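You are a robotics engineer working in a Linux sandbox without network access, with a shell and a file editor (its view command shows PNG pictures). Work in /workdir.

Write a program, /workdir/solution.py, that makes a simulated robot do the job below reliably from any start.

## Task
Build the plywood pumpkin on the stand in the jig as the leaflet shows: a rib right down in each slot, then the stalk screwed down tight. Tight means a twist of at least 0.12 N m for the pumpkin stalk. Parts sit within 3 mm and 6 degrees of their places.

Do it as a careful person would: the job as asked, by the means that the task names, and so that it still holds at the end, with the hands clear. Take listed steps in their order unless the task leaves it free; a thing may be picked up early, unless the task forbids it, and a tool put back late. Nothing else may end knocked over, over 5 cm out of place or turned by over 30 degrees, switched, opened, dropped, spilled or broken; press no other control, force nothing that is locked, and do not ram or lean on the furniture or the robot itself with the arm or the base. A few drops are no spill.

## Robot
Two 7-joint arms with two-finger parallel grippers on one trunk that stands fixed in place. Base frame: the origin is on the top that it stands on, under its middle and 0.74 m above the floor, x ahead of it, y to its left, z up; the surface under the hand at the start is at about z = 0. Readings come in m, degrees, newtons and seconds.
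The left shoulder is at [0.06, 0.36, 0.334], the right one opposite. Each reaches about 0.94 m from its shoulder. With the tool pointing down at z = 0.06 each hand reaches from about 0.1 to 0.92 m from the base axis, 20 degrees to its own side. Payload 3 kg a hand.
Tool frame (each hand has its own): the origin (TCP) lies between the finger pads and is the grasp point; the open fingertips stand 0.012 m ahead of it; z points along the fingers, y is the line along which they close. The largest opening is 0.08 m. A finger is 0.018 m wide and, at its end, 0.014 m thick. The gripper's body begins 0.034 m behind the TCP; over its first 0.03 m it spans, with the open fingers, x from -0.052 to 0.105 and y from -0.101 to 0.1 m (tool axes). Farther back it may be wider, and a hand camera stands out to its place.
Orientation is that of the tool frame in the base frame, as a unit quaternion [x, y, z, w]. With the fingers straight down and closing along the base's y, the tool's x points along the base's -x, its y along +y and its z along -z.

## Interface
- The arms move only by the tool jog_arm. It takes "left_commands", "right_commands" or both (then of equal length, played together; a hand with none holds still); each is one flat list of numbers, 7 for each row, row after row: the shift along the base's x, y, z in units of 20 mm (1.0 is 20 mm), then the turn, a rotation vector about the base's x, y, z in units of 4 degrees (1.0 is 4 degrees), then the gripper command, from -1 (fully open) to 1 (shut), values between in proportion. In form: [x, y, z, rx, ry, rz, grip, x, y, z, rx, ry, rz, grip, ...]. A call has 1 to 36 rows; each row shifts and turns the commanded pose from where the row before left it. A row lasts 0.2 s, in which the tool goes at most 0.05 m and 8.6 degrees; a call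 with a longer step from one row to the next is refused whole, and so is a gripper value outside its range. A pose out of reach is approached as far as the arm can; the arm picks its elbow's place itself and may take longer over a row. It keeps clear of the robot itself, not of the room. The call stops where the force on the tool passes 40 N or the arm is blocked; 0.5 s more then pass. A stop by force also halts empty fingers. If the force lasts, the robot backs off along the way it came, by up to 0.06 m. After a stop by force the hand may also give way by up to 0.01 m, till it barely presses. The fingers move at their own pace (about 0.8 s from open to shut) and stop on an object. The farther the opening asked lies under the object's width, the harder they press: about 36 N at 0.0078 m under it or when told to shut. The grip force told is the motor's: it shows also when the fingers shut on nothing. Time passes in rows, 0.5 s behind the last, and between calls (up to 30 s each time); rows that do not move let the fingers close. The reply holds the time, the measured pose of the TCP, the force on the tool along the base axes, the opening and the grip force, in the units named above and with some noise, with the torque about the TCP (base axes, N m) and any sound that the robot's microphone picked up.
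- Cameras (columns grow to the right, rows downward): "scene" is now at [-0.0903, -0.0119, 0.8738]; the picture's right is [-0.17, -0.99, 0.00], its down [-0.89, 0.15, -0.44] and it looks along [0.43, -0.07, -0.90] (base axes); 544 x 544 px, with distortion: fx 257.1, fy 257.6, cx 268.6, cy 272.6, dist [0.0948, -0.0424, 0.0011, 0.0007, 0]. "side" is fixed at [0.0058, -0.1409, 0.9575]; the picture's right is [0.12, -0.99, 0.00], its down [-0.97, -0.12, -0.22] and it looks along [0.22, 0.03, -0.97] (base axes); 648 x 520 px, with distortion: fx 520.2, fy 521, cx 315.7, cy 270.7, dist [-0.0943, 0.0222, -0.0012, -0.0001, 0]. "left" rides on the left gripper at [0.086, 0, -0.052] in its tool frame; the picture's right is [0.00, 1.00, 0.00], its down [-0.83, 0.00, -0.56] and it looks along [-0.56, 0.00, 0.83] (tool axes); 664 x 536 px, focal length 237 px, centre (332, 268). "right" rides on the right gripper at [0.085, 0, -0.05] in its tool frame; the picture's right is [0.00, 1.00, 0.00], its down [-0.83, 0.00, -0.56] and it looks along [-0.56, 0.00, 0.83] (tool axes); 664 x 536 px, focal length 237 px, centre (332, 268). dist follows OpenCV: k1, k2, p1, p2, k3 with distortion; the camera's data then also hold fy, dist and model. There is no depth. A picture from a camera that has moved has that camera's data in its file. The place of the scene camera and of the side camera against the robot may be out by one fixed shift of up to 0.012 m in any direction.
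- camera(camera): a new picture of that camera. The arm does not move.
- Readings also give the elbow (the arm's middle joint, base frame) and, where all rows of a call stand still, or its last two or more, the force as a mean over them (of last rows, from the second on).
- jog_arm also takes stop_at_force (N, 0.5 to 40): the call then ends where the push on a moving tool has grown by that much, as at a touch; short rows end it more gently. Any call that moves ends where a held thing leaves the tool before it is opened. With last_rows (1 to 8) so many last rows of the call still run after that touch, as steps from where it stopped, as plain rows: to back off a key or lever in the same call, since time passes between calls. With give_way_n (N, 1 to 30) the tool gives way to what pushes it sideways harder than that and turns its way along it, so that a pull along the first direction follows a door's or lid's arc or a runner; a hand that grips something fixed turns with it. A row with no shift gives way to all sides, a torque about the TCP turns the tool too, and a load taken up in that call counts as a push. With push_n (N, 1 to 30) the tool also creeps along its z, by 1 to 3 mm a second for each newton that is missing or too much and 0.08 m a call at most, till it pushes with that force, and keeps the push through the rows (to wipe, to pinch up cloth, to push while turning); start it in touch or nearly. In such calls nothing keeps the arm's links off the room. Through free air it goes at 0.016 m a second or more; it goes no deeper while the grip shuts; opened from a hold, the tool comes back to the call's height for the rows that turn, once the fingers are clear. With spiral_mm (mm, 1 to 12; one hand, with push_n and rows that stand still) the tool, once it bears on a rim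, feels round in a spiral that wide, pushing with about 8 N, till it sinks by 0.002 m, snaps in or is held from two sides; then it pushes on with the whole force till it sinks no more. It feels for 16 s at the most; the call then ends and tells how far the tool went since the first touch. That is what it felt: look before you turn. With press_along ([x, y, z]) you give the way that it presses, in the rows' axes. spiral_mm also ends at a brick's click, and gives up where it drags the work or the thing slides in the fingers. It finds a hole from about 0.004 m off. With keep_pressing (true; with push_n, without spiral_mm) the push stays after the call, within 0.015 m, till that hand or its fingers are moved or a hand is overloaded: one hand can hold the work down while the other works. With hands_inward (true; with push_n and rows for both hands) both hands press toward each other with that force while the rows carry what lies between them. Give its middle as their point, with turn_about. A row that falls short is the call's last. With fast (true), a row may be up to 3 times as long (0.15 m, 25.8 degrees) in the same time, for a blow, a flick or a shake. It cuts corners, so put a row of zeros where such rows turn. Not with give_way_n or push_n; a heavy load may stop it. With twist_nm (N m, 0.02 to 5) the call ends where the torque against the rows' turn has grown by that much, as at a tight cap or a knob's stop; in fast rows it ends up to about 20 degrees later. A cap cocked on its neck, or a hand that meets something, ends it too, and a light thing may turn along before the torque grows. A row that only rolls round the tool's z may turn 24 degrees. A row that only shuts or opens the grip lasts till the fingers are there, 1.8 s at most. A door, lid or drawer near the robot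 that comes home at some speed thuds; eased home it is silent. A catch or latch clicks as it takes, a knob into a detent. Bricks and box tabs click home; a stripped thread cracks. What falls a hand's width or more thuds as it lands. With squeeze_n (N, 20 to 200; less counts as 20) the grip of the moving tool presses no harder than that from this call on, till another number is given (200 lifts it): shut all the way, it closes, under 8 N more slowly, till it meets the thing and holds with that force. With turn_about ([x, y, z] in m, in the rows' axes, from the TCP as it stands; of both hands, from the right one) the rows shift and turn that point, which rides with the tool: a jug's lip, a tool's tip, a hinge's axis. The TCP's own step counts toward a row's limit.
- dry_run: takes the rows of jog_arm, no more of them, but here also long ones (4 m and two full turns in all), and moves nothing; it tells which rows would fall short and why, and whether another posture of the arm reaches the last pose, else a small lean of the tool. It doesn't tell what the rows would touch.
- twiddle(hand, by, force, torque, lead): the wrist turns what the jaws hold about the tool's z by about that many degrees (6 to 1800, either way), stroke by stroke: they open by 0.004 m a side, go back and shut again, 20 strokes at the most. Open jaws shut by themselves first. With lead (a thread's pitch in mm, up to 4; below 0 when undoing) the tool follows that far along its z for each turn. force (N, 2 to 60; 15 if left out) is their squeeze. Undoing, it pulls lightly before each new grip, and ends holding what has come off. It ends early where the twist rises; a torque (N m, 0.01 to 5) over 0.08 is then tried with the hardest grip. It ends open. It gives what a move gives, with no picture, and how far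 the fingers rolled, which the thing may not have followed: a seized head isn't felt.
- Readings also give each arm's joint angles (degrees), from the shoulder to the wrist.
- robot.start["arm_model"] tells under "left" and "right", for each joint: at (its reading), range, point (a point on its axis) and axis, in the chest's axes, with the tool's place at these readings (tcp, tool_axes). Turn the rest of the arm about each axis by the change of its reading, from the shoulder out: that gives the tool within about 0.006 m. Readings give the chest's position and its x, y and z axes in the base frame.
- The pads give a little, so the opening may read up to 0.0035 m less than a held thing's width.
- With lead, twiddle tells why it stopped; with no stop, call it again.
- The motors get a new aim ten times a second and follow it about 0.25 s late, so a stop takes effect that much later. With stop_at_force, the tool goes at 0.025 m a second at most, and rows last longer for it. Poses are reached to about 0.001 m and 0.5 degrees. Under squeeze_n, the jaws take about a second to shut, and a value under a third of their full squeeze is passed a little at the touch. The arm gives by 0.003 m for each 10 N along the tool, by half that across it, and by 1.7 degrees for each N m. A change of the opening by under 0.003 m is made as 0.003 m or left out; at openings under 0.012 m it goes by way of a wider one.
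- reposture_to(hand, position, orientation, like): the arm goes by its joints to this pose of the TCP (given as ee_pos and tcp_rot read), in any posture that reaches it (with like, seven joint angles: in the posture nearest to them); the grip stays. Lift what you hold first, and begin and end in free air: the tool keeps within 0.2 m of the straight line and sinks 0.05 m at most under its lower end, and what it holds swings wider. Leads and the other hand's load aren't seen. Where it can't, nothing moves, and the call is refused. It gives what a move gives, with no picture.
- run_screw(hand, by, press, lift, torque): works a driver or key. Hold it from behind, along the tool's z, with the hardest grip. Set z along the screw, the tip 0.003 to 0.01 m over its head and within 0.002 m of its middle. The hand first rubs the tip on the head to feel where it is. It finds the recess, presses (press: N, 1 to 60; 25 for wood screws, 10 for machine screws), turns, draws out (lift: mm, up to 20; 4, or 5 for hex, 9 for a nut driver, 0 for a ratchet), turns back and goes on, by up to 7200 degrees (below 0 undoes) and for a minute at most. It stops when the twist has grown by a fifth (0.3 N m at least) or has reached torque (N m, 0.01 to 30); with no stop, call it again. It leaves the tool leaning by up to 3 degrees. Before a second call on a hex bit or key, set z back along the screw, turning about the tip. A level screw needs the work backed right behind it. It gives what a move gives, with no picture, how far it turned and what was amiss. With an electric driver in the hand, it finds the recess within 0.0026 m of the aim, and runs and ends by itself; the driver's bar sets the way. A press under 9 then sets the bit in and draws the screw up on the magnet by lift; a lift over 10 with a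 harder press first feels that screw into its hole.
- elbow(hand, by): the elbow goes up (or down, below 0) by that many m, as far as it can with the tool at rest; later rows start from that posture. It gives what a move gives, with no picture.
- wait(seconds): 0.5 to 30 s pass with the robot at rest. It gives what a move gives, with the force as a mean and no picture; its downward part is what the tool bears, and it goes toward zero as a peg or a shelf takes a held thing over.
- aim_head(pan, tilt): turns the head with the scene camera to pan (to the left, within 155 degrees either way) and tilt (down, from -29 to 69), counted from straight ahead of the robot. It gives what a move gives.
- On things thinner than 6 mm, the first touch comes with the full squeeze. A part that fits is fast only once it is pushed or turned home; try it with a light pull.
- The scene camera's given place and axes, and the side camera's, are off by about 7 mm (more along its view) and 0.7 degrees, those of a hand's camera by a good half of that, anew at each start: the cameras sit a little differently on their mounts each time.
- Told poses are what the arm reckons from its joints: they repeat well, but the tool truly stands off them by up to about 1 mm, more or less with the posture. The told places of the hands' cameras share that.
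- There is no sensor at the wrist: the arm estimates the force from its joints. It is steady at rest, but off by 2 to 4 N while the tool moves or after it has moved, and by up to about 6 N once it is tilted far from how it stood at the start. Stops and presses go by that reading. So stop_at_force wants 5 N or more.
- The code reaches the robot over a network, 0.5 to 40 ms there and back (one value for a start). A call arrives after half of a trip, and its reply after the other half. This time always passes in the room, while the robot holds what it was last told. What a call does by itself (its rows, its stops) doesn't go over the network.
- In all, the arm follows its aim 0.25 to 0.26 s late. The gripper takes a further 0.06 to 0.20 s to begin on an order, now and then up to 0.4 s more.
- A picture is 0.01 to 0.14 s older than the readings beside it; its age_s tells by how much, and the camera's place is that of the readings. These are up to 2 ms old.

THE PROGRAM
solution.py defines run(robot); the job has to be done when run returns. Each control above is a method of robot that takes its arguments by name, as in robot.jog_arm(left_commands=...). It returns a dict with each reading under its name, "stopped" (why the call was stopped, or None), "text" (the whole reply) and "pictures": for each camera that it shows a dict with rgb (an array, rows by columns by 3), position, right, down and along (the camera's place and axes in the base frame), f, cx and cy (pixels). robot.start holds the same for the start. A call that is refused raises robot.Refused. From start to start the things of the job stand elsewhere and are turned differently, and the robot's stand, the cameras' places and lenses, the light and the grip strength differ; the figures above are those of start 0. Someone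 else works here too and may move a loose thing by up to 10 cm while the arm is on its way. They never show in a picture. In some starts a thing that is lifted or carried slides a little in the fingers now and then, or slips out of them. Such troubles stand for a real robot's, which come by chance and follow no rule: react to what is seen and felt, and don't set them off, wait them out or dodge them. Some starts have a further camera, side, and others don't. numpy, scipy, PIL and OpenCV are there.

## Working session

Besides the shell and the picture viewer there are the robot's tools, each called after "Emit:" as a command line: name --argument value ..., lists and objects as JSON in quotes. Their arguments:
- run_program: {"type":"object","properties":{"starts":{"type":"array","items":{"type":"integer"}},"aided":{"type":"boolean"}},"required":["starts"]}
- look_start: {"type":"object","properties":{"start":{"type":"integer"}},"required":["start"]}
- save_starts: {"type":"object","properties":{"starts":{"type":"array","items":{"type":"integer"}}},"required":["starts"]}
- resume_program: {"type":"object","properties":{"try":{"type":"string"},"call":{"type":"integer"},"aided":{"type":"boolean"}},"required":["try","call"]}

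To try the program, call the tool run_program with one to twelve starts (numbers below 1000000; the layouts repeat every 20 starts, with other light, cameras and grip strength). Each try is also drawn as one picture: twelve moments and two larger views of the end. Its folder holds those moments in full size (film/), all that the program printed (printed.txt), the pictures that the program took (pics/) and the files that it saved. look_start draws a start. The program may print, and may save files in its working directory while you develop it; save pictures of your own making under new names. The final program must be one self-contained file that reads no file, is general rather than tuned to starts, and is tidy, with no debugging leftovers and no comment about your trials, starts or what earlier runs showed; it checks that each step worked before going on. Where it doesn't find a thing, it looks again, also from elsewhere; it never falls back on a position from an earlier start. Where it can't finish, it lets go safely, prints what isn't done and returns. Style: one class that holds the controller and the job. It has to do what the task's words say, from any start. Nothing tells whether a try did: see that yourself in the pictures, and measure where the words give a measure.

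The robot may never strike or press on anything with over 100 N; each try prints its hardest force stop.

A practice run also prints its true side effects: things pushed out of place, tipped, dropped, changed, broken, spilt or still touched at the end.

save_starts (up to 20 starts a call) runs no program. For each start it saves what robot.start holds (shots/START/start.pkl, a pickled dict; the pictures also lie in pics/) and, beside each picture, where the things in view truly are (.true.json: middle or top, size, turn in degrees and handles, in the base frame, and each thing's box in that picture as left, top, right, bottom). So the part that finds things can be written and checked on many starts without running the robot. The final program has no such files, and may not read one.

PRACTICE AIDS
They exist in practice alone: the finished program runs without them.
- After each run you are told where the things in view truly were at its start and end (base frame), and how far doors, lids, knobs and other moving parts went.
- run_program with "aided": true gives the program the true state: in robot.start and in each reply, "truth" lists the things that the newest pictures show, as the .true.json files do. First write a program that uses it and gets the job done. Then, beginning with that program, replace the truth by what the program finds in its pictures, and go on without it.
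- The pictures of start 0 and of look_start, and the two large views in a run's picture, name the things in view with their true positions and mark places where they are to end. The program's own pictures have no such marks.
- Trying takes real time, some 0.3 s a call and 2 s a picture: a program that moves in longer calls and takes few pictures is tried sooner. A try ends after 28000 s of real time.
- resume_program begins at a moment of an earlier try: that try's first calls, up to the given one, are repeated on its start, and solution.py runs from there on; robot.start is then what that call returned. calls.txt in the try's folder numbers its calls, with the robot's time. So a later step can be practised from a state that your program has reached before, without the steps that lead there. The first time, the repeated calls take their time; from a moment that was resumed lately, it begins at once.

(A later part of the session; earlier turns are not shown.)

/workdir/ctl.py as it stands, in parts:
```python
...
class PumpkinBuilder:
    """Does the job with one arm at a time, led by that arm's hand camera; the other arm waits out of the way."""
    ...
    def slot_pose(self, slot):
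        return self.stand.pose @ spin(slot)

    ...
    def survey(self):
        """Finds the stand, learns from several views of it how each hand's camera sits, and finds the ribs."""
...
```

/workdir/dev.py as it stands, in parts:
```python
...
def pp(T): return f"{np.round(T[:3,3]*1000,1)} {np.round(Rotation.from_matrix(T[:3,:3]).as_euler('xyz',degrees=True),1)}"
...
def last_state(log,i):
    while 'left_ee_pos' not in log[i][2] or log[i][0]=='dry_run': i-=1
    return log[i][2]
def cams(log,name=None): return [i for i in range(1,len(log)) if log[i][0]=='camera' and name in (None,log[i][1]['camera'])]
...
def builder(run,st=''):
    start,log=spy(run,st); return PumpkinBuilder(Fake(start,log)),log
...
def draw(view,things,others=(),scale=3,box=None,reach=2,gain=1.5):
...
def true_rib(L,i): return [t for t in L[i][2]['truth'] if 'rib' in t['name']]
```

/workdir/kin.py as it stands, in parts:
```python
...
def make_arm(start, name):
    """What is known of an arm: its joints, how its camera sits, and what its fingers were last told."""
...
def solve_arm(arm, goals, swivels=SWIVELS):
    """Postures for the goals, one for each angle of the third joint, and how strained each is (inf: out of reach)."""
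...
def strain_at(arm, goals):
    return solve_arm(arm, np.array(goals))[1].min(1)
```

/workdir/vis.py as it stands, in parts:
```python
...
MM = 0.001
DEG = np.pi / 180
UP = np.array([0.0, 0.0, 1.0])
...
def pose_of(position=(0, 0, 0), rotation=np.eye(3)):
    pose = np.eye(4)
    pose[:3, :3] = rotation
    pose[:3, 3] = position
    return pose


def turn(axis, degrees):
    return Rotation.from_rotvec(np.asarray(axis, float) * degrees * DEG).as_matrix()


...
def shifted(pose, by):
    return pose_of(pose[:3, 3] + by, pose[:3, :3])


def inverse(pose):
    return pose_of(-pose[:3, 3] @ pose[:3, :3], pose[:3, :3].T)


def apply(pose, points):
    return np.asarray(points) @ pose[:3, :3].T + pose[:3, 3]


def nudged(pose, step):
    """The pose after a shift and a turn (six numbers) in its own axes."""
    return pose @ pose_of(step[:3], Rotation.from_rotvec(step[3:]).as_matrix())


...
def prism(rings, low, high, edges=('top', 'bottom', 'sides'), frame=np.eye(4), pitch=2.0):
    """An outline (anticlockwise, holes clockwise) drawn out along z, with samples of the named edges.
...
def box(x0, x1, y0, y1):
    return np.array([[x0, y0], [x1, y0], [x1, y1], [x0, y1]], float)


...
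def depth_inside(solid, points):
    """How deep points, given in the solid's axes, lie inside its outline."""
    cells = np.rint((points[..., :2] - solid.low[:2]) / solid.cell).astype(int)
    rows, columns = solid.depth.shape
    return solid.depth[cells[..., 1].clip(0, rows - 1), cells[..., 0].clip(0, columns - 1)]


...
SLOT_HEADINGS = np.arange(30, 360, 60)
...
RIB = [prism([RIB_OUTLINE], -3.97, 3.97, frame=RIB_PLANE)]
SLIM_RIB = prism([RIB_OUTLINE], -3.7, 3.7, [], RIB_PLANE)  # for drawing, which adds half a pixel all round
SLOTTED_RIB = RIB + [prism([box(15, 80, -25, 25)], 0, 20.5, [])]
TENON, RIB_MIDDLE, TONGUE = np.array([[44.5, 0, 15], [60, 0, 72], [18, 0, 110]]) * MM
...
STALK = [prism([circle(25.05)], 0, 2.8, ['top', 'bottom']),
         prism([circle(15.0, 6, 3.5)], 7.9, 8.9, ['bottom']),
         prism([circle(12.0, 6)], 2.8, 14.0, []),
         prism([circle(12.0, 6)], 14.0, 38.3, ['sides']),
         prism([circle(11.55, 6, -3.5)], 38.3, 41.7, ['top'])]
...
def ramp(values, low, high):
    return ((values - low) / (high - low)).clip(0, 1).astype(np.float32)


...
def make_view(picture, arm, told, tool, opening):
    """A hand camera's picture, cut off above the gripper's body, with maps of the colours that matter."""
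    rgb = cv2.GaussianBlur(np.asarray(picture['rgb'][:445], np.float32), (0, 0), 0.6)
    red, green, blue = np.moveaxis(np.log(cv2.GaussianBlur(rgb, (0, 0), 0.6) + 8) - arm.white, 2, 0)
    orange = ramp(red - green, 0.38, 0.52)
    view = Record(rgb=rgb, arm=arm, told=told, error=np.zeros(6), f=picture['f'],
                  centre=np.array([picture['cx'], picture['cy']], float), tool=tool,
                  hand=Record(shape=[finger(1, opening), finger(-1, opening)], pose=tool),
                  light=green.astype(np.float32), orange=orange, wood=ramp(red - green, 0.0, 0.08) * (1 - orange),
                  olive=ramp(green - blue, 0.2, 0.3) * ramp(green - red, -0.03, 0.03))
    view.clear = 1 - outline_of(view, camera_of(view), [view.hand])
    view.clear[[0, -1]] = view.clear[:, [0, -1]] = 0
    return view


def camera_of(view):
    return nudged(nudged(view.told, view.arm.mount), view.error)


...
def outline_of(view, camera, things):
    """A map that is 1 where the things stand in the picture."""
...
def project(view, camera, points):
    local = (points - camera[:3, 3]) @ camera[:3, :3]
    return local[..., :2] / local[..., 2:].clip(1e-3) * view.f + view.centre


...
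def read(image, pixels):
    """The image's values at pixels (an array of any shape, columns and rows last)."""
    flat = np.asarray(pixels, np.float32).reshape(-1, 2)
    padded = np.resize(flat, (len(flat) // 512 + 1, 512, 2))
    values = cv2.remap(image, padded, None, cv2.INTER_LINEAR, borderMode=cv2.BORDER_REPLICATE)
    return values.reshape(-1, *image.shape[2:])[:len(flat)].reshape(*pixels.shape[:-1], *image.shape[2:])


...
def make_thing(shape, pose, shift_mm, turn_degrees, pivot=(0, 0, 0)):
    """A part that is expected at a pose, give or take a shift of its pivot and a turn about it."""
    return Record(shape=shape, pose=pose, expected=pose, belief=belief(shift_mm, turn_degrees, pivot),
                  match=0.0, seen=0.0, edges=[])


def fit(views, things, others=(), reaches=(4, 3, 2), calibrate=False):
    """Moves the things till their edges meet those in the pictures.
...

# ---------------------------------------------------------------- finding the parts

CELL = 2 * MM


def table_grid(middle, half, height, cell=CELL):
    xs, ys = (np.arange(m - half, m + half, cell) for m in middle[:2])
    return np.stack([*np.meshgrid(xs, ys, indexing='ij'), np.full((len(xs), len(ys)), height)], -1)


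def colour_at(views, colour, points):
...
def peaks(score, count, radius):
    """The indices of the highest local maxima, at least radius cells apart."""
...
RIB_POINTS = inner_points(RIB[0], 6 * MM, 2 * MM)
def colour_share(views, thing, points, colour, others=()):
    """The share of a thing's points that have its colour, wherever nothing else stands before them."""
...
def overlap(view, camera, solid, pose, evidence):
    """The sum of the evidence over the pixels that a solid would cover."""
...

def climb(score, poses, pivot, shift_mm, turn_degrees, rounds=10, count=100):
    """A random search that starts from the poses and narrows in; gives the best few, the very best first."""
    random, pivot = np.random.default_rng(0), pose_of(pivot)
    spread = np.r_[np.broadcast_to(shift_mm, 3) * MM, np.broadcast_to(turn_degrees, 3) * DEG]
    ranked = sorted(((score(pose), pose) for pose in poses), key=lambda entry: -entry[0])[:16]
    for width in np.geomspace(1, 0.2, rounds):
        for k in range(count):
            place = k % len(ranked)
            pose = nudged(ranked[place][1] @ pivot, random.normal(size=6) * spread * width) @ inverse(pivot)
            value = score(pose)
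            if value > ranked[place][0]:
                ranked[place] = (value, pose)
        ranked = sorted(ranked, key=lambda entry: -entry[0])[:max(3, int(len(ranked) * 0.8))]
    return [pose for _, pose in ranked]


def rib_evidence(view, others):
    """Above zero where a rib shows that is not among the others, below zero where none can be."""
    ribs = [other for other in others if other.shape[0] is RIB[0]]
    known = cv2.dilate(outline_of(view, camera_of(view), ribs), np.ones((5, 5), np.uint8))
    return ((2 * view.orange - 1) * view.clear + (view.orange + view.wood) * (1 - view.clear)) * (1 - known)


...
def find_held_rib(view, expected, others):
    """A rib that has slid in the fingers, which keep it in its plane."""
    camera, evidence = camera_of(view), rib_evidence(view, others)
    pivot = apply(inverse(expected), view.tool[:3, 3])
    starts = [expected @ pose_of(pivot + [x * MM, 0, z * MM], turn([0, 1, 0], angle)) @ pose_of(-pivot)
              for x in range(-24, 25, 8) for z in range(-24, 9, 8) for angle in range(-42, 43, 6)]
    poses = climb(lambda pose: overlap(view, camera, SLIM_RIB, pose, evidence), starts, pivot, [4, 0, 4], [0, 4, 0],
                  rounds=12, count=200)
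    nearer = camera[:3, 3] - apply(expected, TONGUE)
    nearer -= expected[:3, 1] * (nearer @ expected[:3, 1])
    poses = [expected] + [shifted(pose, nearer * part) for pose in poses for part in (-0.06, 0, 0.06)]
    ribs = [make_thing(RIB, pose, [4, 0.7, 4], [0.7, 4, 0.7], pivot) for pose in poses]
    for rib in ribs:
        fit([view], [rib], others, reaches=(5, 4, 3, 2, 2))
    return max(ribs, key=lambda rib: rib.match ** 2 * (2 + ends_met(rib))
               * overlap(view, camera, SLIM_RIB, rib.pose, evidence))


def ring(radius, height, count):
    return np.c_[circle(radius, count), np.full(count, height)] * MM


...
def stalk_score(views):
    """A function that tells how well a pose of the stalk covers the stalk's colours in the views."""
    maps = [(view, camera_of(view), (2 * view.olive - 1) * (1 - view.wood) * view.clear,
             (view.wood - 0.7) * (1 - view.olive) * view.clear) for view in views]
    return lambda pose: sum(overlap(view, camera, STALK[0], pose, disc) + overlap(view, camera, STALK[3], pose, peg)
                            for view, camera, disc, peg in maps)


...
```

```bash
cd /workdir && python - <<'E'
s=open('vis.py').read()
def rep(a,b):
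    global s
    assert s.count(a)==1,(s.count(a),a); s=s.replace(a,b)
rep('''def turn(axis, degrees):''','''def poses_of(positions, rotation_vectors):
    poses = np.tile(np.eye(4), (len(positions), 1, 1))
    poses[:, :3, :3], poses[:, :3, 3] = Rotation.from_rotvec(rotation_vectors).as_matrix(), positions
    return poses


def turn(axis, degrees):''')
rep('''def nudged(pose, step):''','''def apply_each(poses, points):
    return points @ poses[:, :3, :3].transpose(0, 2, 1) + poses[:, None, :3, 3]


def nudged(pose, step):''')
rep('''                  olive=ramp(green - blue, 0.2, 0.3) * ramp(green - red, -0.03, 0.03))
''','''                  olive=ramp(green - blue, 0.2, 0.3) * ramp(green - red, -0.03, 0.03),
                  table=ramp(2 * green - red - blue, 0.1, 0.18) * ramp(green - red, 0, 0.06)
                  * ramp(green - blue, 0.32, 0.24))
''')
a=s.index('def climb('); b=s.index('def rib_evidence')
s=s[:a]+'''def climb(score, poses, pivot, shift_mm, turn_degrees, rounds=10, count=100, keep=16):
    """A random search that starts from the poses and narrows in; gives the best few, the very best first."""
    random, pivot, poses = np.random.default_rng(0), pose_of(pivot), np.array(poses)
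    spread = np.r_[np.broadcast_to(shift_mm, 3) * MM, np.broadcast_to(turn_degrees, 3) * DEG]
    values = np.array(score(poses))
    for width, kept in zip(np.geomspace(1, 0.2, rounds), np.geomspace(keep, keep / 8 + 1, rounds)):
        best = np.argsort(-values)[:round(kept)]
        poses, values = poses[best], values[best]
        for _ in range(max(1, count // len(poses))):
            steps = random.normal(size=(len(poses), 6)) * spread * width
            tried = poses @ pivot @ poses_of(steps[:, :3], steps[:, 3:]) @ inverse(pivot)
            reached = np.array(score(tried))
            poses[reached > values], values = tried[reached > values], np.maximum(values, reached)
    return list(poses[np.argsort(-values)])


'''+s[b:]
rep('''    poses = climb(lambda pose: overlap(view, camera, SLIM_RIB, pose, evidence), starts, pivot, [4, 0, 4], [0, 4, 0],
                  rounds=12, count=200)''','''    poses = climb(lambda tried: [overlap(view, camera, SLIM_RIB, pose, evidence) for pose in tried], starts, pivot,
                  [4, 0, 4], [0, 4, 0], rounds=12, count=200)''')
rep('''    return lambda pose: sum(overlap(view, camera, STALK[0], pose, disc) + overlap(view, camera, STALK[3], pose, peg)
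                            for view, camera, disc, peg in maps)''','''    return lambda poses: [sum(overlap(view, camera, STALK[0], pose, disc) + overlap(view, camera, STALK[3], pose, peg)
                              for view, camera, disc, peg in maps) for pose in poses]''')
rep('''"""A function that tells how well a pose of the stalk covers the stalk's colours in the views."""''','''"""A function that tells how well poses of the stalk cover the stalk's colours in the views."""''')
rep('''def ring(radius, height, count):''','''def stray_orange(view, others):
    """Above zero where orange shows that no known rib explains, below zero where no rib can be."""
    camera = camera_of(view)
    ribs = outline_of(view, camera, [other for other in others if other.shape[0] is RIB[0]])
    orange = view.orange * (1 - cv2.dilate(ribs, np.ones((5, 5), np.uint8)))
    return (orange - (1 - view.orange) * (1 - 0.8 * outline_of(view, camera, others))) * view.clear


def orange_spots(views, middle, half, others, heights):
    """The middles of the biggest lumps of stray orange in what was free space."""
    maps = [cv2.dilate(stray_orange(view, others), np.ones((3, 3), np.uint8)) for view in views]
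    grid = table_grid(middle, half, 0, 0.005)
    points = grid + np.arange(0.005, 0.16, 0.01)[:, None, None, None] * UP
    values = np.array([read(image, project(view, camera_of(view), points)) for view, image in zip(views, maps)])
    lump = ((values > 0.5).sum(0) >= 2) & (values.min(0) > -0.5) & (points[..., 2] > height_at(heights, grid) - 0.01)
    lump[lump] = clearance(points[lump][:, None], others) > 0
    weights = ((values > 0.5).sum(0) ** 3 * lump).astype(np.float32)
    density = cv2.GaussianBlur(weights.sum(0), (0, 0), 5)
    for index in peaks(density, 3, 22):
        near = weights * (np.linalg.norm(grid - grid[index], axis=2) < 0.085)
        if (near > 0).sum() > 20:
            yield (points * near[..., None]).sum((0, 1, 2)) / near.sum()


def rib_score(views, others):
    """A function that tells for many poses of a rib at once how much stray orange each would explain."""
    maps = [(view, camera_of(view), cv2.GaussianBlur(stray_orange(view, others), (0, 0), 1.5)) for view in views]

    def score(poses):
        points, total = apply_each(poses, RIB_POINTS), 0
        for view, camera, image in maps:
            sight = points.mean(1) - camera[:3, 3]
            distance = np.linalg.norm(sight, axis=1)
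            facing = np.abs((sight * poses[:, :3, 1]).sum(1) / distance).clip(0, 1)
            total += read(image, project(view, camera, points)).mean(1) * (facing + 0.3 * np.sqrt(1 - facing ** 2))
        return total + points[..., 2].min(1).clip(None, 0) / 0.01

    return score


RIB_CENTRE = RIB_POINTS.mean(0)
RIB_TURNS = np.array([pose_of(rotation=turn(UP, a) @ turn([1, 0, 0], b) @ turn([0, 1, 0], c)) @ pose_of(-RIB_CENTRE)
                      for b in range(-90, 91, 15) for c in range(0, 360, 15)
                      for a in np.linspace(0, 360, int(24 * np.cos(b * DEG)) + 1, endpoint=False)])


def fit_rib(views, poses, others, shift_mm, turn_degrees):
    """The best fit of a rib from any of the poses. None if the views do not bear it out."""
    ribs = [make_thing(RIB, pose, shift_mm, turn_degrees, RIB_CENTRE) for pose in poses]
    for rib in ribs:
        fit(views, [rib], others, reaches=(5, 4, 3, 2, 2))
        rib.orange = colour_share(views, rib, RIB_POINTS, 'orange', others)
    rib = max(ribs, key=lambda thing: thing.match * thing.orange)
    return rib if rib.match > 0.5 and rib.orange > 0.7 else None


def find_loose_rib(views, middle, others):
    """A rib that lies, leans or stands near the middle in any way at all."""
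    score = rib_score(views, others)
    starts = np.concatenate([pose_of(middle * [1, 1, part]) @ RIB_TURNS for part in (0.4, 0.8, 1.2)])
    poses = []
    for pose in climb(score, starts, RIB_CENTRE, 6, 9, rounds=12, count=4000, keep=400):
        if all(np.abs(apply(pose, RIB_POINTS) - apply(other, RIB_POINTS)).max() > 0.012 for other in poses):
            poses.append(pose)
    return fit_rib(views, poses[:4], others, 5, 6)


def ring(radius, height, count):''')
rep('''# ---------------------------------------------------------------- finding the parts

CELL = 2 * MM


def table_grid(middle, half, height, cell=CELL):
    xs, ys = (np.arange(m - half, m + half, cell) for m in middle[:2])
    return np.stack([*np.meshgrid(xs, ys, indexing='ij'), np.full((len(xs), len(ys)), height)], -1)

''','''# ---------------------------------------------------------------- free space

CELL = 2 * MM


def table_grid(middle, half, height, cell=CELL):
    xs, ys = (np.arange(m - half, m + half, cell) for m in middle[:2])
    return np.stack([*np.meshgrid(xs, ys, indexing='ij'), np.full((len(xs), len(ys)), height)], -1)


ROOM_CELL, UNSEEN = 0.01, 9.0
ROOM = table_grid([0.35, 0], 0.75, 0, ROOM_CELL)


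def carve(heights, view):
    """Lowers the map of how high things may stand, wherever the view shows bare table behind."""
    camera = camera_of(view)
    bare = cv2.erode(cv2.blur(view.table, (3, 3)) * view.clear, np.ones((3, 3), np.uint8))
    for level in np.r_[0:0.06:0.01, 0.06:0.27:0.015]:
        points = ROOM + level * UP
        free = (read(bare, project(view, camera, points)) > 0.6) & ((points - camera[:3, 3]) @ camera[:3, 2] > 0.02)
        heights[free] = np.minimum(heights[free], level)


def room_cells(points):
    return np.rint((points - ROOM[0, 0])[..., :2] / ROOM_CELL).astype(np.int32).clip(0, min(ROOM.shape[:2]) - 1)


def height_at(heights, points):
    cells = room_cells(points)
    return heights[cells[..., 0], cells[..., 1]]


def footprints(things):
    """A map of the room that is 1 under the things and just round them."""
    covered = np.zeros(ROOM.shape[:2], np.uint8)
    for thing in things:
        corners = np.vstack([apply(thing.pose, solid.corners.reshape(-1, 3)) for solid in thing.shape])
        cv2.fillConvexPoly(covered, cv2.convexHull(room_cells(corners)[:, ::-1].copy()), 1)
    return cv2.dilate(covered, np.ones((5, 5), np.uint8))


def clearance(points, things, enough=0.02):
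    """How far each set of points stays from the things, if less than enough."""
    gaps = np.full(points.shape[:-1], enough)
    low, high = points.reshape(-1, 3).min(0, initial=9), points.reshape(-1, 3).max(0, initial=-9)
    for thing in things:
        for solid in thing.shape:
            corners = apply(thing.pose, solid.corners)
            if (corners.min((0, 1)) > high + enough).any() or (corners.max((0, 1)) < low - enough).any():
                continue
            local = apply(solid.to_local @ inverse(thing.pose), points)
            beyond = np.maximum(solid.low - local, local - solid.high)
            near = beyond.max(-1) < enough
            across = np.linalg.norm(beyond[near][:, :2].clip(0), axis=1) - depth_inside(solid, local[near])
            gaps[near] = np.minimum(gaps[near], np.maximum(across, beyond[near][:, 2]))
    return gaps.min(-1)


# ---------------------------------------------------------------- finding the parts
''')
open('vis.py','w').write(s)
E
cat > t18.py <<'E'
from dev import *
exec(open('vis.py').read())
RACK=[prism([box(13,82,-33,33)],0,20.5,[])]
ims=[]
for run,st,pics,near in (('011','start4',(112,114,116),(0.3,-0.3)),('009','start1',(88,90,92),(0.36,0.05))):
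    b,L=builder(run,st); C=iter(cams(L)); b.all=[]
    def look():
        i=next(C); b.robot.i=i; b.state=last_state(L,i); v=PumpkinBuilder.look(b); b.all.append(v); return v
    b.look=look; b.move=lambda *a,**k: True
    if run=='009':
        def use(a): raise StopIteration
        b.use=use
    try: b.survey()
    except StopIteration: pass
    del b.look
    H=np.full(ROOM.shape[:2],UNSEEN,np.float32)
    t0=time.time()
    for v in b.all: carve(H,v)
    print('carve',time.time()-t0)
    V=[view(b,i) for i in pics]
    for v in V: carve(H,v)
    tr=true_rib(L,pics[0]); print([(t['centre'],t['yaw'],t['tilt']) for t in tr])
    cs=np.array([t['centre'] for t in tr]); here=lambda T:np.linalg.norm(cs-apply(T,[0.05,0,0.067]),axis=1).min()<0.01
    others=[b.stand]+[r for r in b.racked if here(r.pose)]+[make_thing(SLOTTED_RIB,b.slot_pose(s),1,1) for s in SLOT_HEADINGS if here(b.slot_pose(s))]
    others+=[Record(shape=RACK,pose=s) for s in b.sockets]
    Hs=H*(1-footprints(others))
    t0=time.time(); spots=list(orange_spots(V,near,0.35,others,Hs)); print(np.round(spots,3),time.time()-t0)
    for s in spots:
        t0=time.time(); r=find_loose_rib(V,s,others); print(r and (pp(r.pose),r.match,r.orange,apply(r.pose,[0.05,0,0.067]).round(4)),time.time()-t0)
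        if r: ims+=[draw(v,[r],others,scale=400) for v in V[:2]]
    ims.append(cv2.resize(cv2.applyColorMap((Hs[::-1,::-1].clip(0,0.3)/0.3*255).astype(np.uint8),cv2.COLORMAP_JET)[...,::-1],(450,450),interpolation=0))
grid(ims,'a',3)
E
python t18.py
```

```text
    survey [ 2.3 -4.1 -4.5] [-0.2 -0.1  0.1] [ 365.1 -134.9    0. ] [0.  0.  0.1] [0.93, 0.94, 0.96, 0.95, 0.95, 0.95, 0.96] [ 185.1 -216.5    0.1] [ 0.  -0.1 -7.7]
    survey [-0.3 -3.1  8.5] [ 0.3 -0.  -0.3] [ 365.3 -135.2    0. ] [ 0.   0.  -0.1] [0.94, 0.96, 0.91, 0.91, 0.96, 0.94, 0.95]
carve 0.19608569145202637
[([0.321, -0.111, 0.067], 150.0, 0), ([0.364, -0.085, 0.067], 90.0, 0), ([0.408, -0.11, 0.067], 30.0, 0), ([0.259, -0.421, 0.004], 1.0, 90), ([0.365, -0.186, 0.067], -90.0, 0), ([0.408, -0.161, 0.067], -30.0, 0)]
[[ 0.269 -0.416  0.021]
 [ 0.471 -0.181  0.137]
 [ 0.474 -0.297  0.076]] 0.11910271644592285
('[ 207.8 -354.8    5.1] [90.3 -0.1  1.6]', 0.7920892494471988, 0.9874904842480369, array([ 0.2597, -0.4203,  0.0048])) 1.1124348640441895
None 1.322803258895874
None 1.3648221492767334
    survey [ 1.6 -1.1 -9.6] [-0.4 -0.  -0.7] [ 364.5 -135.     0. ] [0.  0.1 0.1] [0.9, 0.96, 0.96, 0.93, 0.96, 0.96, 0.97] [ 186.4 -117.8    0.2] [ 0.  -0.  10.9]
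carve 0.11095809936523438
[([0.321, -0.159, 0.067], -150.0, 0), ([0.363, 0.131, 0.037], 84.0, 87), ([0.43, 0.051, 0.067], 90.0, 0), ([0.364, -0.184, 0.067], -90.0, 0), ([0.408, -0.159, 0.067], -30.0, 0), ([0.408, -0.109, 0.067], 30.0, 0)]
[[0.417 0.062 0.071]
 [0.365 0.128 0.038]
 [0.36  0.093 0.041]] 0.0799720287322998
None 1.2241041660308838
('[354.5  61.1  82.9] [ 0.3 86.6 84.2]', 0.9044249971324816, 0.9879940497702446, array([0.3619, 0.1306, 0.037 ])) 1.084352970123291
('[354.5  61.1  82.9] [ 0.4 86.6 84.3]', 0.9088917920469406, 0.9879922389552214, array([0.3619, 0.1306, 0.037 ])) 1.336380958557129
```

View /workdir/v/a.png

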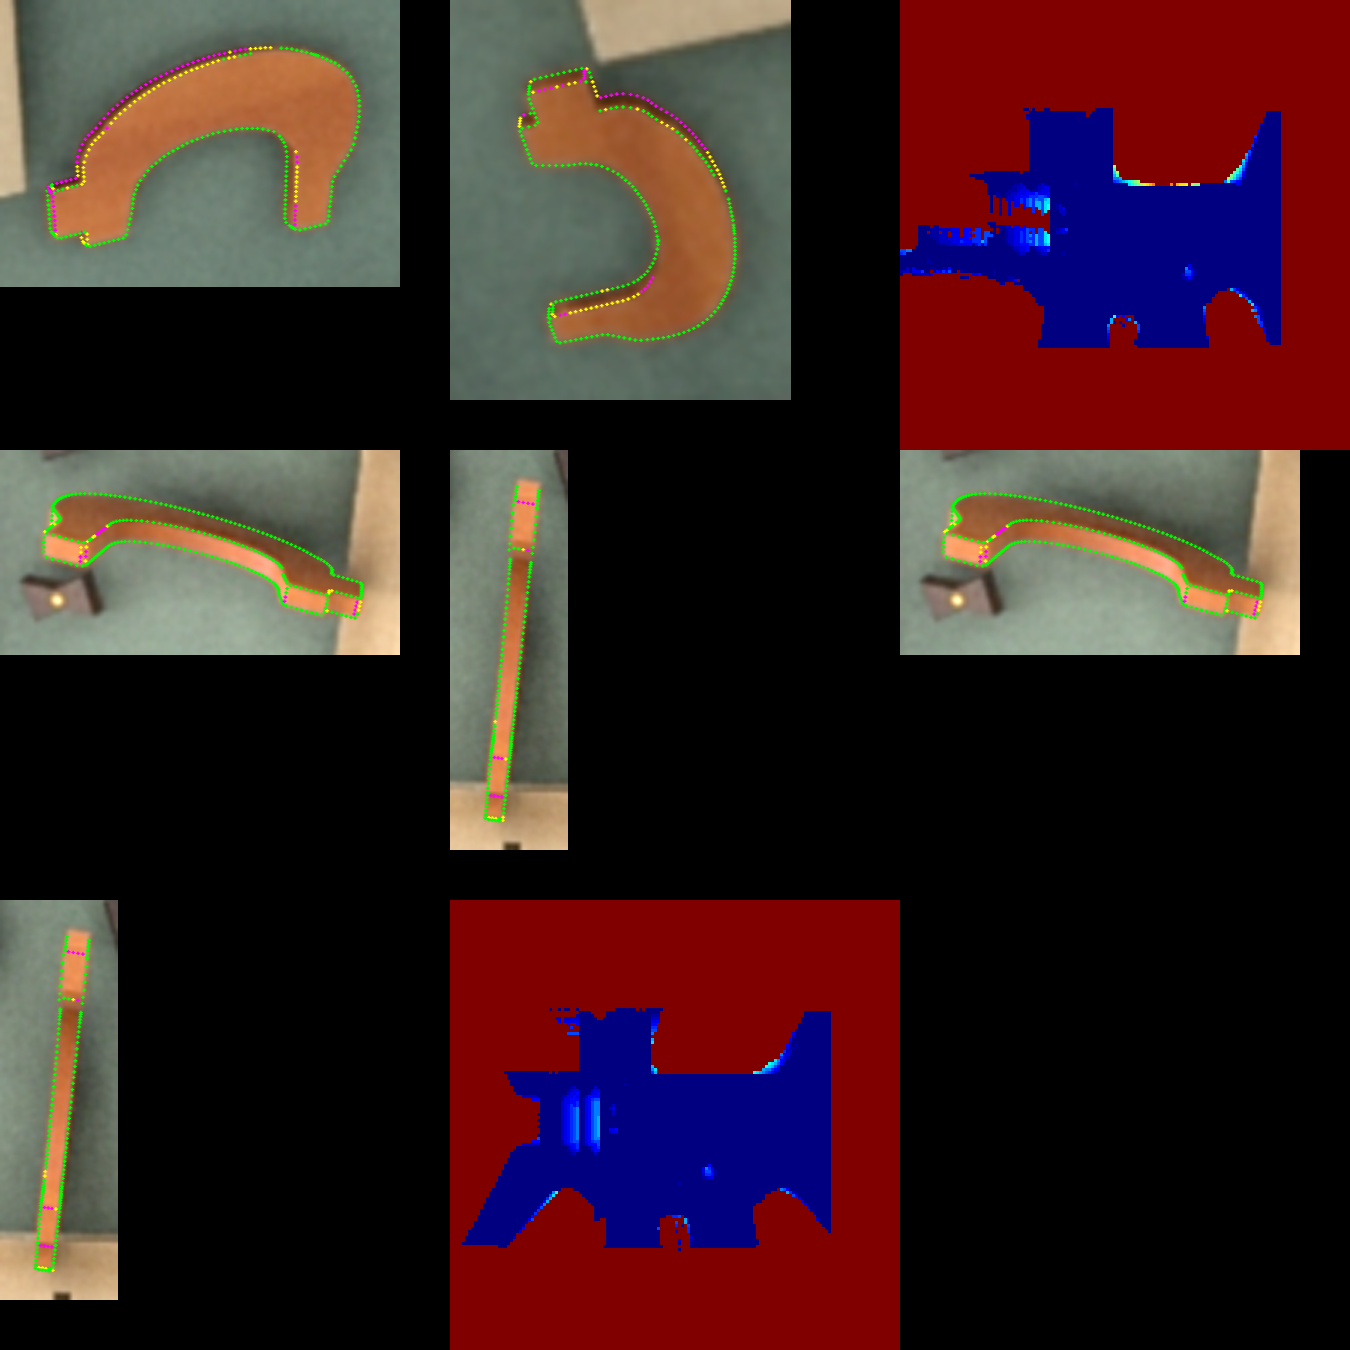

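```bash
cd /workdir
cat > hold.py <<'E'


# ---------------------------------------------------------------- the hand, and the ways it can hold the parts

def hand_pose(position, yaw, lean=0.0):
    """Fingers down, looking toward the heading yaw; a positive lean lifts the camera's side."""
    return pose_of(position, turn(UP, yaw) @ np.diag([-1.0, 1.0, -1.0]) @ turn([0, 1, 0], lean))


def lean_of(pose):
    return np.arccos(np.clip(-pose[..., 2, 2], -1, 1)) / DEG


def raised(pose, height):
    return shifted(pose, height * UP)


def backed(pose, distance):
    return pose @ pose_of([0, 0, -distance])


def way(start, goal, step, step_degrees):
    """Poses in even steps from start to goal."""
    shift, angle = (goal - start)[:3, 3], Rotation.from_matrix(goal[:3, :3] @ start[:3, :3].T).as_rotvec()
    count = int(max(np.linalg.norm(shift) / step, np.linalg.norm(angle) / DEG / step_degrees)) + 1
    return [pose_of(start[:3, 3] + part * shift, Rotation.from_rotvec(part * angle).as_matrix() @ start[:3, :3])
            for part in np.arange(1, count + 1) / count]


def block(xs, ys, zs, pitch=9):
    """Points (m) on the faces of a block given in mm."""
    axes = [np.linspace(low, high, int((high - low) / pitch) + 2) for low, high in (xs, ys, zs)]
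    points = np.stack(np.meshgrid(*axes), -1).reshape(-1, 3)
    return points[((points == points.min(0)) | (points == points.max(0))).any(1)] * MM


HAND_BODY = np.vstack([block((-56, 48), (-105, 105), (-110, -30)), block((48, 111), (-55, 55), (-100, -32)),
                       block((-52, 52), (-52, 52), (-270, -125), 18)])


def hand_points(opening):
    """Points on the hand and wrist, a few mm outside them but for the fingers' ends."""
    inner = opening / MM / 2
    one = np.vstack([block((-9, 9), (inner - 3, inner + 17), (4, 12), 6),
                     block((-12, 12), (inner - 3, inner + 19), (-10, 2), 6),
                     block((-13, 13), (inner - 3, inner + 33), (-34, -16))])
    return np.vstack([HAND_BODY, one, one * [1, -1, 1]])


NARROW, WIDE = 0.024, 0.044
# Along the rib's band: x and z in mm, and the direction across the band in degrees.
SPINE = [(21, 110.6, 90), (44, 113, 90), (58, 110.5, 58), (68, 99, 32), (73, 85, 13), (74, 72, 0), (72, 57.5, -12),
         (66, 42.5, -30), (44.5, 25, 90)]


def face_hold(x, z, yaw, lean):
    """The tool in the rib's axes, with a finger on each face."""
    return Record(pose=hand_pose([x * MM, 0, z * MM], yaw, lean), opening=NARROW, widths=(0.004, 0.012))


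def edge_hold(x, z, across, face, flip, lean):
    """The tool in the rib's axes, coming from one face, with the fingertips on the two edges of the band."""
    closing = flip * np.array([np.cos(across * DEG), 0, np.sin(across * DEG)])
    inward = np.array([0, face, 0])
    rotation = np.stack([np.cross(closing, inward), closing, inward], 1) @ turn([0, 1, 0], lean)
    pad = np.array(list(product(range(-9, 10), [0], range(-5, 13)))) * MM @ rotation.T
    depth = pad @ inward
    touching = pad[depth > depth.max() - 7 * MM].mean(0)
    position = np.array([x, 0, z]) * MM - touching + inward * (touching @ inward + 3 * MM - depth.max())
    return Record(pose=pose_of(position, rotation), opening=WIDE, widths=(0.009, 0.036))
E
cat > ex7.py <<'E'
from scipy.spatial import cKDTree
def pair(giver,taker,middle,yaw):
    """rib pose with the bisector of both tool axes pointing down, giver on +y"""
    a,b=giver[:3,2],taker[:3,2]
    down=(a+b)/np.linalg.norm(a+b); side=(b-a)/np.linalg.norm(b-a)
    R=turn(UP,yaw)@np.stack([np.cross(side,-down),side,-down])
    return pose_of(middle-R@RIB_MIDDLE,R)
def run(robot):
    L,Rr=make_arm(robot.start,'left'),make_arm(robot.start,'right')
    def go(arm,pose):
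        P,S=solve_arm(arm,pose[None]); i=S[0].argmin()
        if np.isinf(S[0,i]): print('no ik',arm.name); return False
        try: r=robot.reposture_to(hand=arm.name,position=pose[:3,3].tolist(),orientation=Rotation.from_matrix(pose[:3,:3]).as_quat().tolist(),like=P[0,i].tolist())
        except robot.Refused as e: print('refused',arm.name,str(e)[:200]); return False
        print(arm.name,'t',r['t'],'err',np.round((np.array(r[arm.name+'_ee_pos'])-pose[:3,3])*1000,1),np.round(r[arm.name+'_joint angles']-P[0,i]),round(S[0,i],1)); return True
    robot.jog_arm(left_commands=[0,0,1.5,0,0,0,-0.1]*4,right_commands=[0,0,1.5,0,0,0,0.4]*4)
    rest=lambda a:hand_pose([0.32,0.39*a.side,0.7],0)
    go(Rr,rest(Rr))
    G=[edge_hold(74,72,0,f,fl,le) for f in (1,) for fl in (1,-1) for le in (0,22,-22,35,-35)]+[face_hold(45,30,0,90),face_hold(45,30,0,-90)]
    for g in G:
        if g.pose[2,2]<-0.01: continue
        ts=[face_hold(56,112,y,0) for y in (0,180)]
        opts=[(strain_at(L,[pair(g.pose,t.pose,[x,0,0.3],yw)@g.pose])[0]+strain_at(Rr,[pair(g.pose,t.pose,[x,0,0.3],yw)@t.pose])[0],k,x,yw) for k,t in enumerate(ts) for x in (0.35,0.42) for yw in (-30,0,30)]
        c,k,x,yw=min(opts); t=ts[k]; rib=pair(g.pose,t.pose,np.array([x,0,0.3]),yw)
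        gap=lambda back:round(1000*cKDTree(apply(backed(t.pose,back),hand_points(NARROW))).query(apply(g.pose,hand_points(g.opening)))[0].min())
        print('--- giver z',g.pose[:3,2].round(2),'cam',g.pose[:3,0].round(2),'cost',round(c,1),k,x,yw,'gap',gap(0))
        if go(L,rib@g.pose) and go(Rr,backed(rib@t.pose,0.1)):
            d=(rib@t.pose)[:3,2]*0.005/0.02
            print(robot.dry_run(right_commands=[*d,0,0,0,0.4]*26)['text'][:330])
        go(Rr,rest(Rr))
E
cat vis.py kin.py hold.py ex7.py > solution.py && python -c "import solution"
```

```text
(no output)
```

Emit:
run_program --starts '[0]' --aided true

```text
start 0: the program ran to its end; ended at 69 s after 34 calls; force stops 0; side effects: none; picture: runs/012_start0/film.png
truly, at the start (base frame, m): pumpkin rib middle [0.3, 0.051, 0.067], turned 90.0 degrees; pumpkin rib middle [0.365, 0.051, 0.067], turned 90.0 degrees; pumpkin rib middle [0.43, 0.051, 0.067], turned 90.0 degrees; pumpkin rib middle [0.3, -0.321, 0.067], turned -90.0 degrees; pumpkin rib middle [0.365, -0.321, 0.067], turned -90.0 degrees; pumpkin rib middle [0.43, -0.321, 0.067], turned -90.0 degrees; pumpkin stalk middle [0.17, -0.247, 0.021], turned -78.0 degrees; pumpkin leaflet middle [0.59, -0.081, 0.133], turned -85.0 degrees; slotted oak stand middle [0.365, -0.135, 0.064], turned -90.0 degrees; bow-tie wedge middle [0.395, 0.2, 0.007], turned -20.0 degrees; bow-tie wedge middle [0.325, 0.2, 0.007], turned -120.0 degrees; grooved frame rail middle [0.36, 0.27, 0.011], turned 0.0 degrees; grooved frame rail middle [0.36, 0.34, 0.011], turned 0.0 degrees
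truly, at the end (base frame, m): pumpkin rib middle [0.3, 0.051, 0.067], turned 90.0 degrees; pumpkin rib middle [0.365, 0.051, 0.067], turned 90.0 degrees; pumpkin rib middle [0.43, 0.051, 0.067], turned 90.0 degrees; pumpkin rib middle [0.3, -0.321, 0.067], turned -90.0 degrees; pumpkin rib middle [0.365, -0.321, 0.067], turned -90.0 degrees; pumpkin rib middle [0.43, -0.321, 0.067], turned -90.0 degrees; pumpkin stalk middle [0.17, -0.247, 0.021], turned -78.0 degrees; pumpkin leaflet middle [0.59, -0.081, 0.133], turned -85.0 degrees; slotted oak stand middle [0.365, -0.135, 0.064], turned -90.0 degrees; bow-tie wedge middle [0.395, 0.2, 0.007], turned -20.0 degrees; bow-tie wedge middle [0.325, 0.2, 0.007], turned -120.0 degrees; grooved frame rail middle [0.36, 0.27, 0.011], turned 0.0 degrees; grooved frame rail middle [0.36, 0.34, 0.011], turned 0.0 degrees
right t 3.4 err [-0.4 -0.1  0.3] [ 0. -0. -0.  0. -0. -0.  0.] 0.2
--- giver z [0. 1. 0.] cam [0. 0. 1.] cost 0.8 1 0.42 -30 gap 3
left t 5.5 err [0.4 0.1 0.1] [-1. -0.  1.  0.  0. -0. -0.] 0.2
right t 8.3 err [ 0.   0.1 -0.1] [-0.  0.  0. -0.  0.  0. -0.] 0.7
every row is in reach
right t 11.2 err [-0.5  0.   0.3] [ 0.  0. -0. -0. -0.  0.  0.] 0.2
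--- giver z [0.   0.93 0.37] cam [ 0.   -0.37  0.93] cost 1.9 1 0.42 0 gap 2
left t 12.8 err [-0.3 -0.1 -0.2] [-4.  0.  4.  0.  1.  1. -0.] 1.1
right t 15.1 err [ 0.3 -0.2  0.2] [ 0.  0. -0. -0.  0. -0.  0.] 0.5
every row is in reach
right t 17.6 err [-0.3 -0.5 -0.5] [ 1. -0. -0.  0. -0. -0.  0.] 0.2
--- giver z [0.   0.82 0.57] cam [ 0.   -0.57  0.82] cost 2.5 1 0.42 0 gap 3
left t 18.7 err [ 0.  -0.4  0. ] [-2. -0.  2. -0.  0.  0.  0.] 1.3
right t 21.2 err [0.2 0.2 0.5] [-1. -0.  1. -0.  0.  0.  0.] 0.7
every row is in reach
right t 23.8 err [ 0.2 -0.1  0. ] [ 0.  0. -0. -0. -0. -0.  0.] 0.2
--- giver z [0. 1. 0.] cam [ 0.  0. -1.] cost 0.8 1 0.42 -30 gap 4
left t 28.8 err [-0.3  0.1  0. ] [ 1. -0. -1.  0. -0. -0. -0.] 0.2
right t 31.6 err [-0.1  0.  -0.1] [-1. -0.  0. -0.  0.  1. -0.] 0.7
every row is in reach
right t 34.4 err [-0.3 -0.4 -0.1] [ 1. -0. -1.  0. -0. -0.  0.] 0.2
--- giver z [0.   0.93 0.37] cam [ 0.    0.37 -0.93] cost 1.9 1 0.42 0 gap 17
left t 36.1 err [ 0.3  0.2 -0.1] [-2. -0.  2. -0.  0.  0. -0.] 1.1
right t 38.4 err [0.2 0.1 0. ] [ 0.  0. -0. -0. -0.  0.  0.] 0.5
every row is in reach
right t 40.8 err [0.2 0.  0.1] [ 1. -0. -0.  0. -0. -0.  0.] 0.2
--- giver z [0.   0.82 0.57] cam [ 0.    0.57 -0.82] cost 2.5 1 0.42 0 gap 15
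left t 41.9 err [ 0.2 -0.1  0.2] [ 0. -0. -1. -0. -0.  0.  0.] 1.3
right t 44.4 err [ 0.1 -0.2 -0. ] [-0. -0.  0.  0.  0. -0. -0.] 0.7
every row is in reach
right t 47.0 err [-0.4 -0.4  0.5] [ 0.  0. -0. -0.  0. -0.  0.] 0.2
--- giver z [-1.  0. -0.] cam [-0.  0.  1.] cost 0.8 0 0.42 -30 gap 3
left t 52.2 err [-0.2  0.3  0.2] [-1. -0.  1.  0.  0.  0. -0.] 0.2
right t 55.0 err [ 0.4  0.3 -0.4] [ 2.  1. -2.  0. -2. -1.  1.] 1.0
every row is in reach
right t 58.0 err [-0.1 -0.3  0.5] [ 0.  0.  0. -0. -0.  0. -0.] 0.2
--- giver z [ 1.  0. -0.] cam [-0.  0. -1.] cost 0.7 1 0.42 -30 gap 35
left t 63.2 err [-0.3  0.2 -0. ] [-0. -0.  0.  0. -0. -0.  0.] 0.2
right t 66.0 err [ 0.4 -0.  -0.3] [ 2.  1. -2.  0. -1. -1.  0.] 0.7
every row is in reach
right t 69.0 err [-0.1 -0.1  0.5] [-0. -0. -0. -0.  0. -0. -0.] 0.2
```

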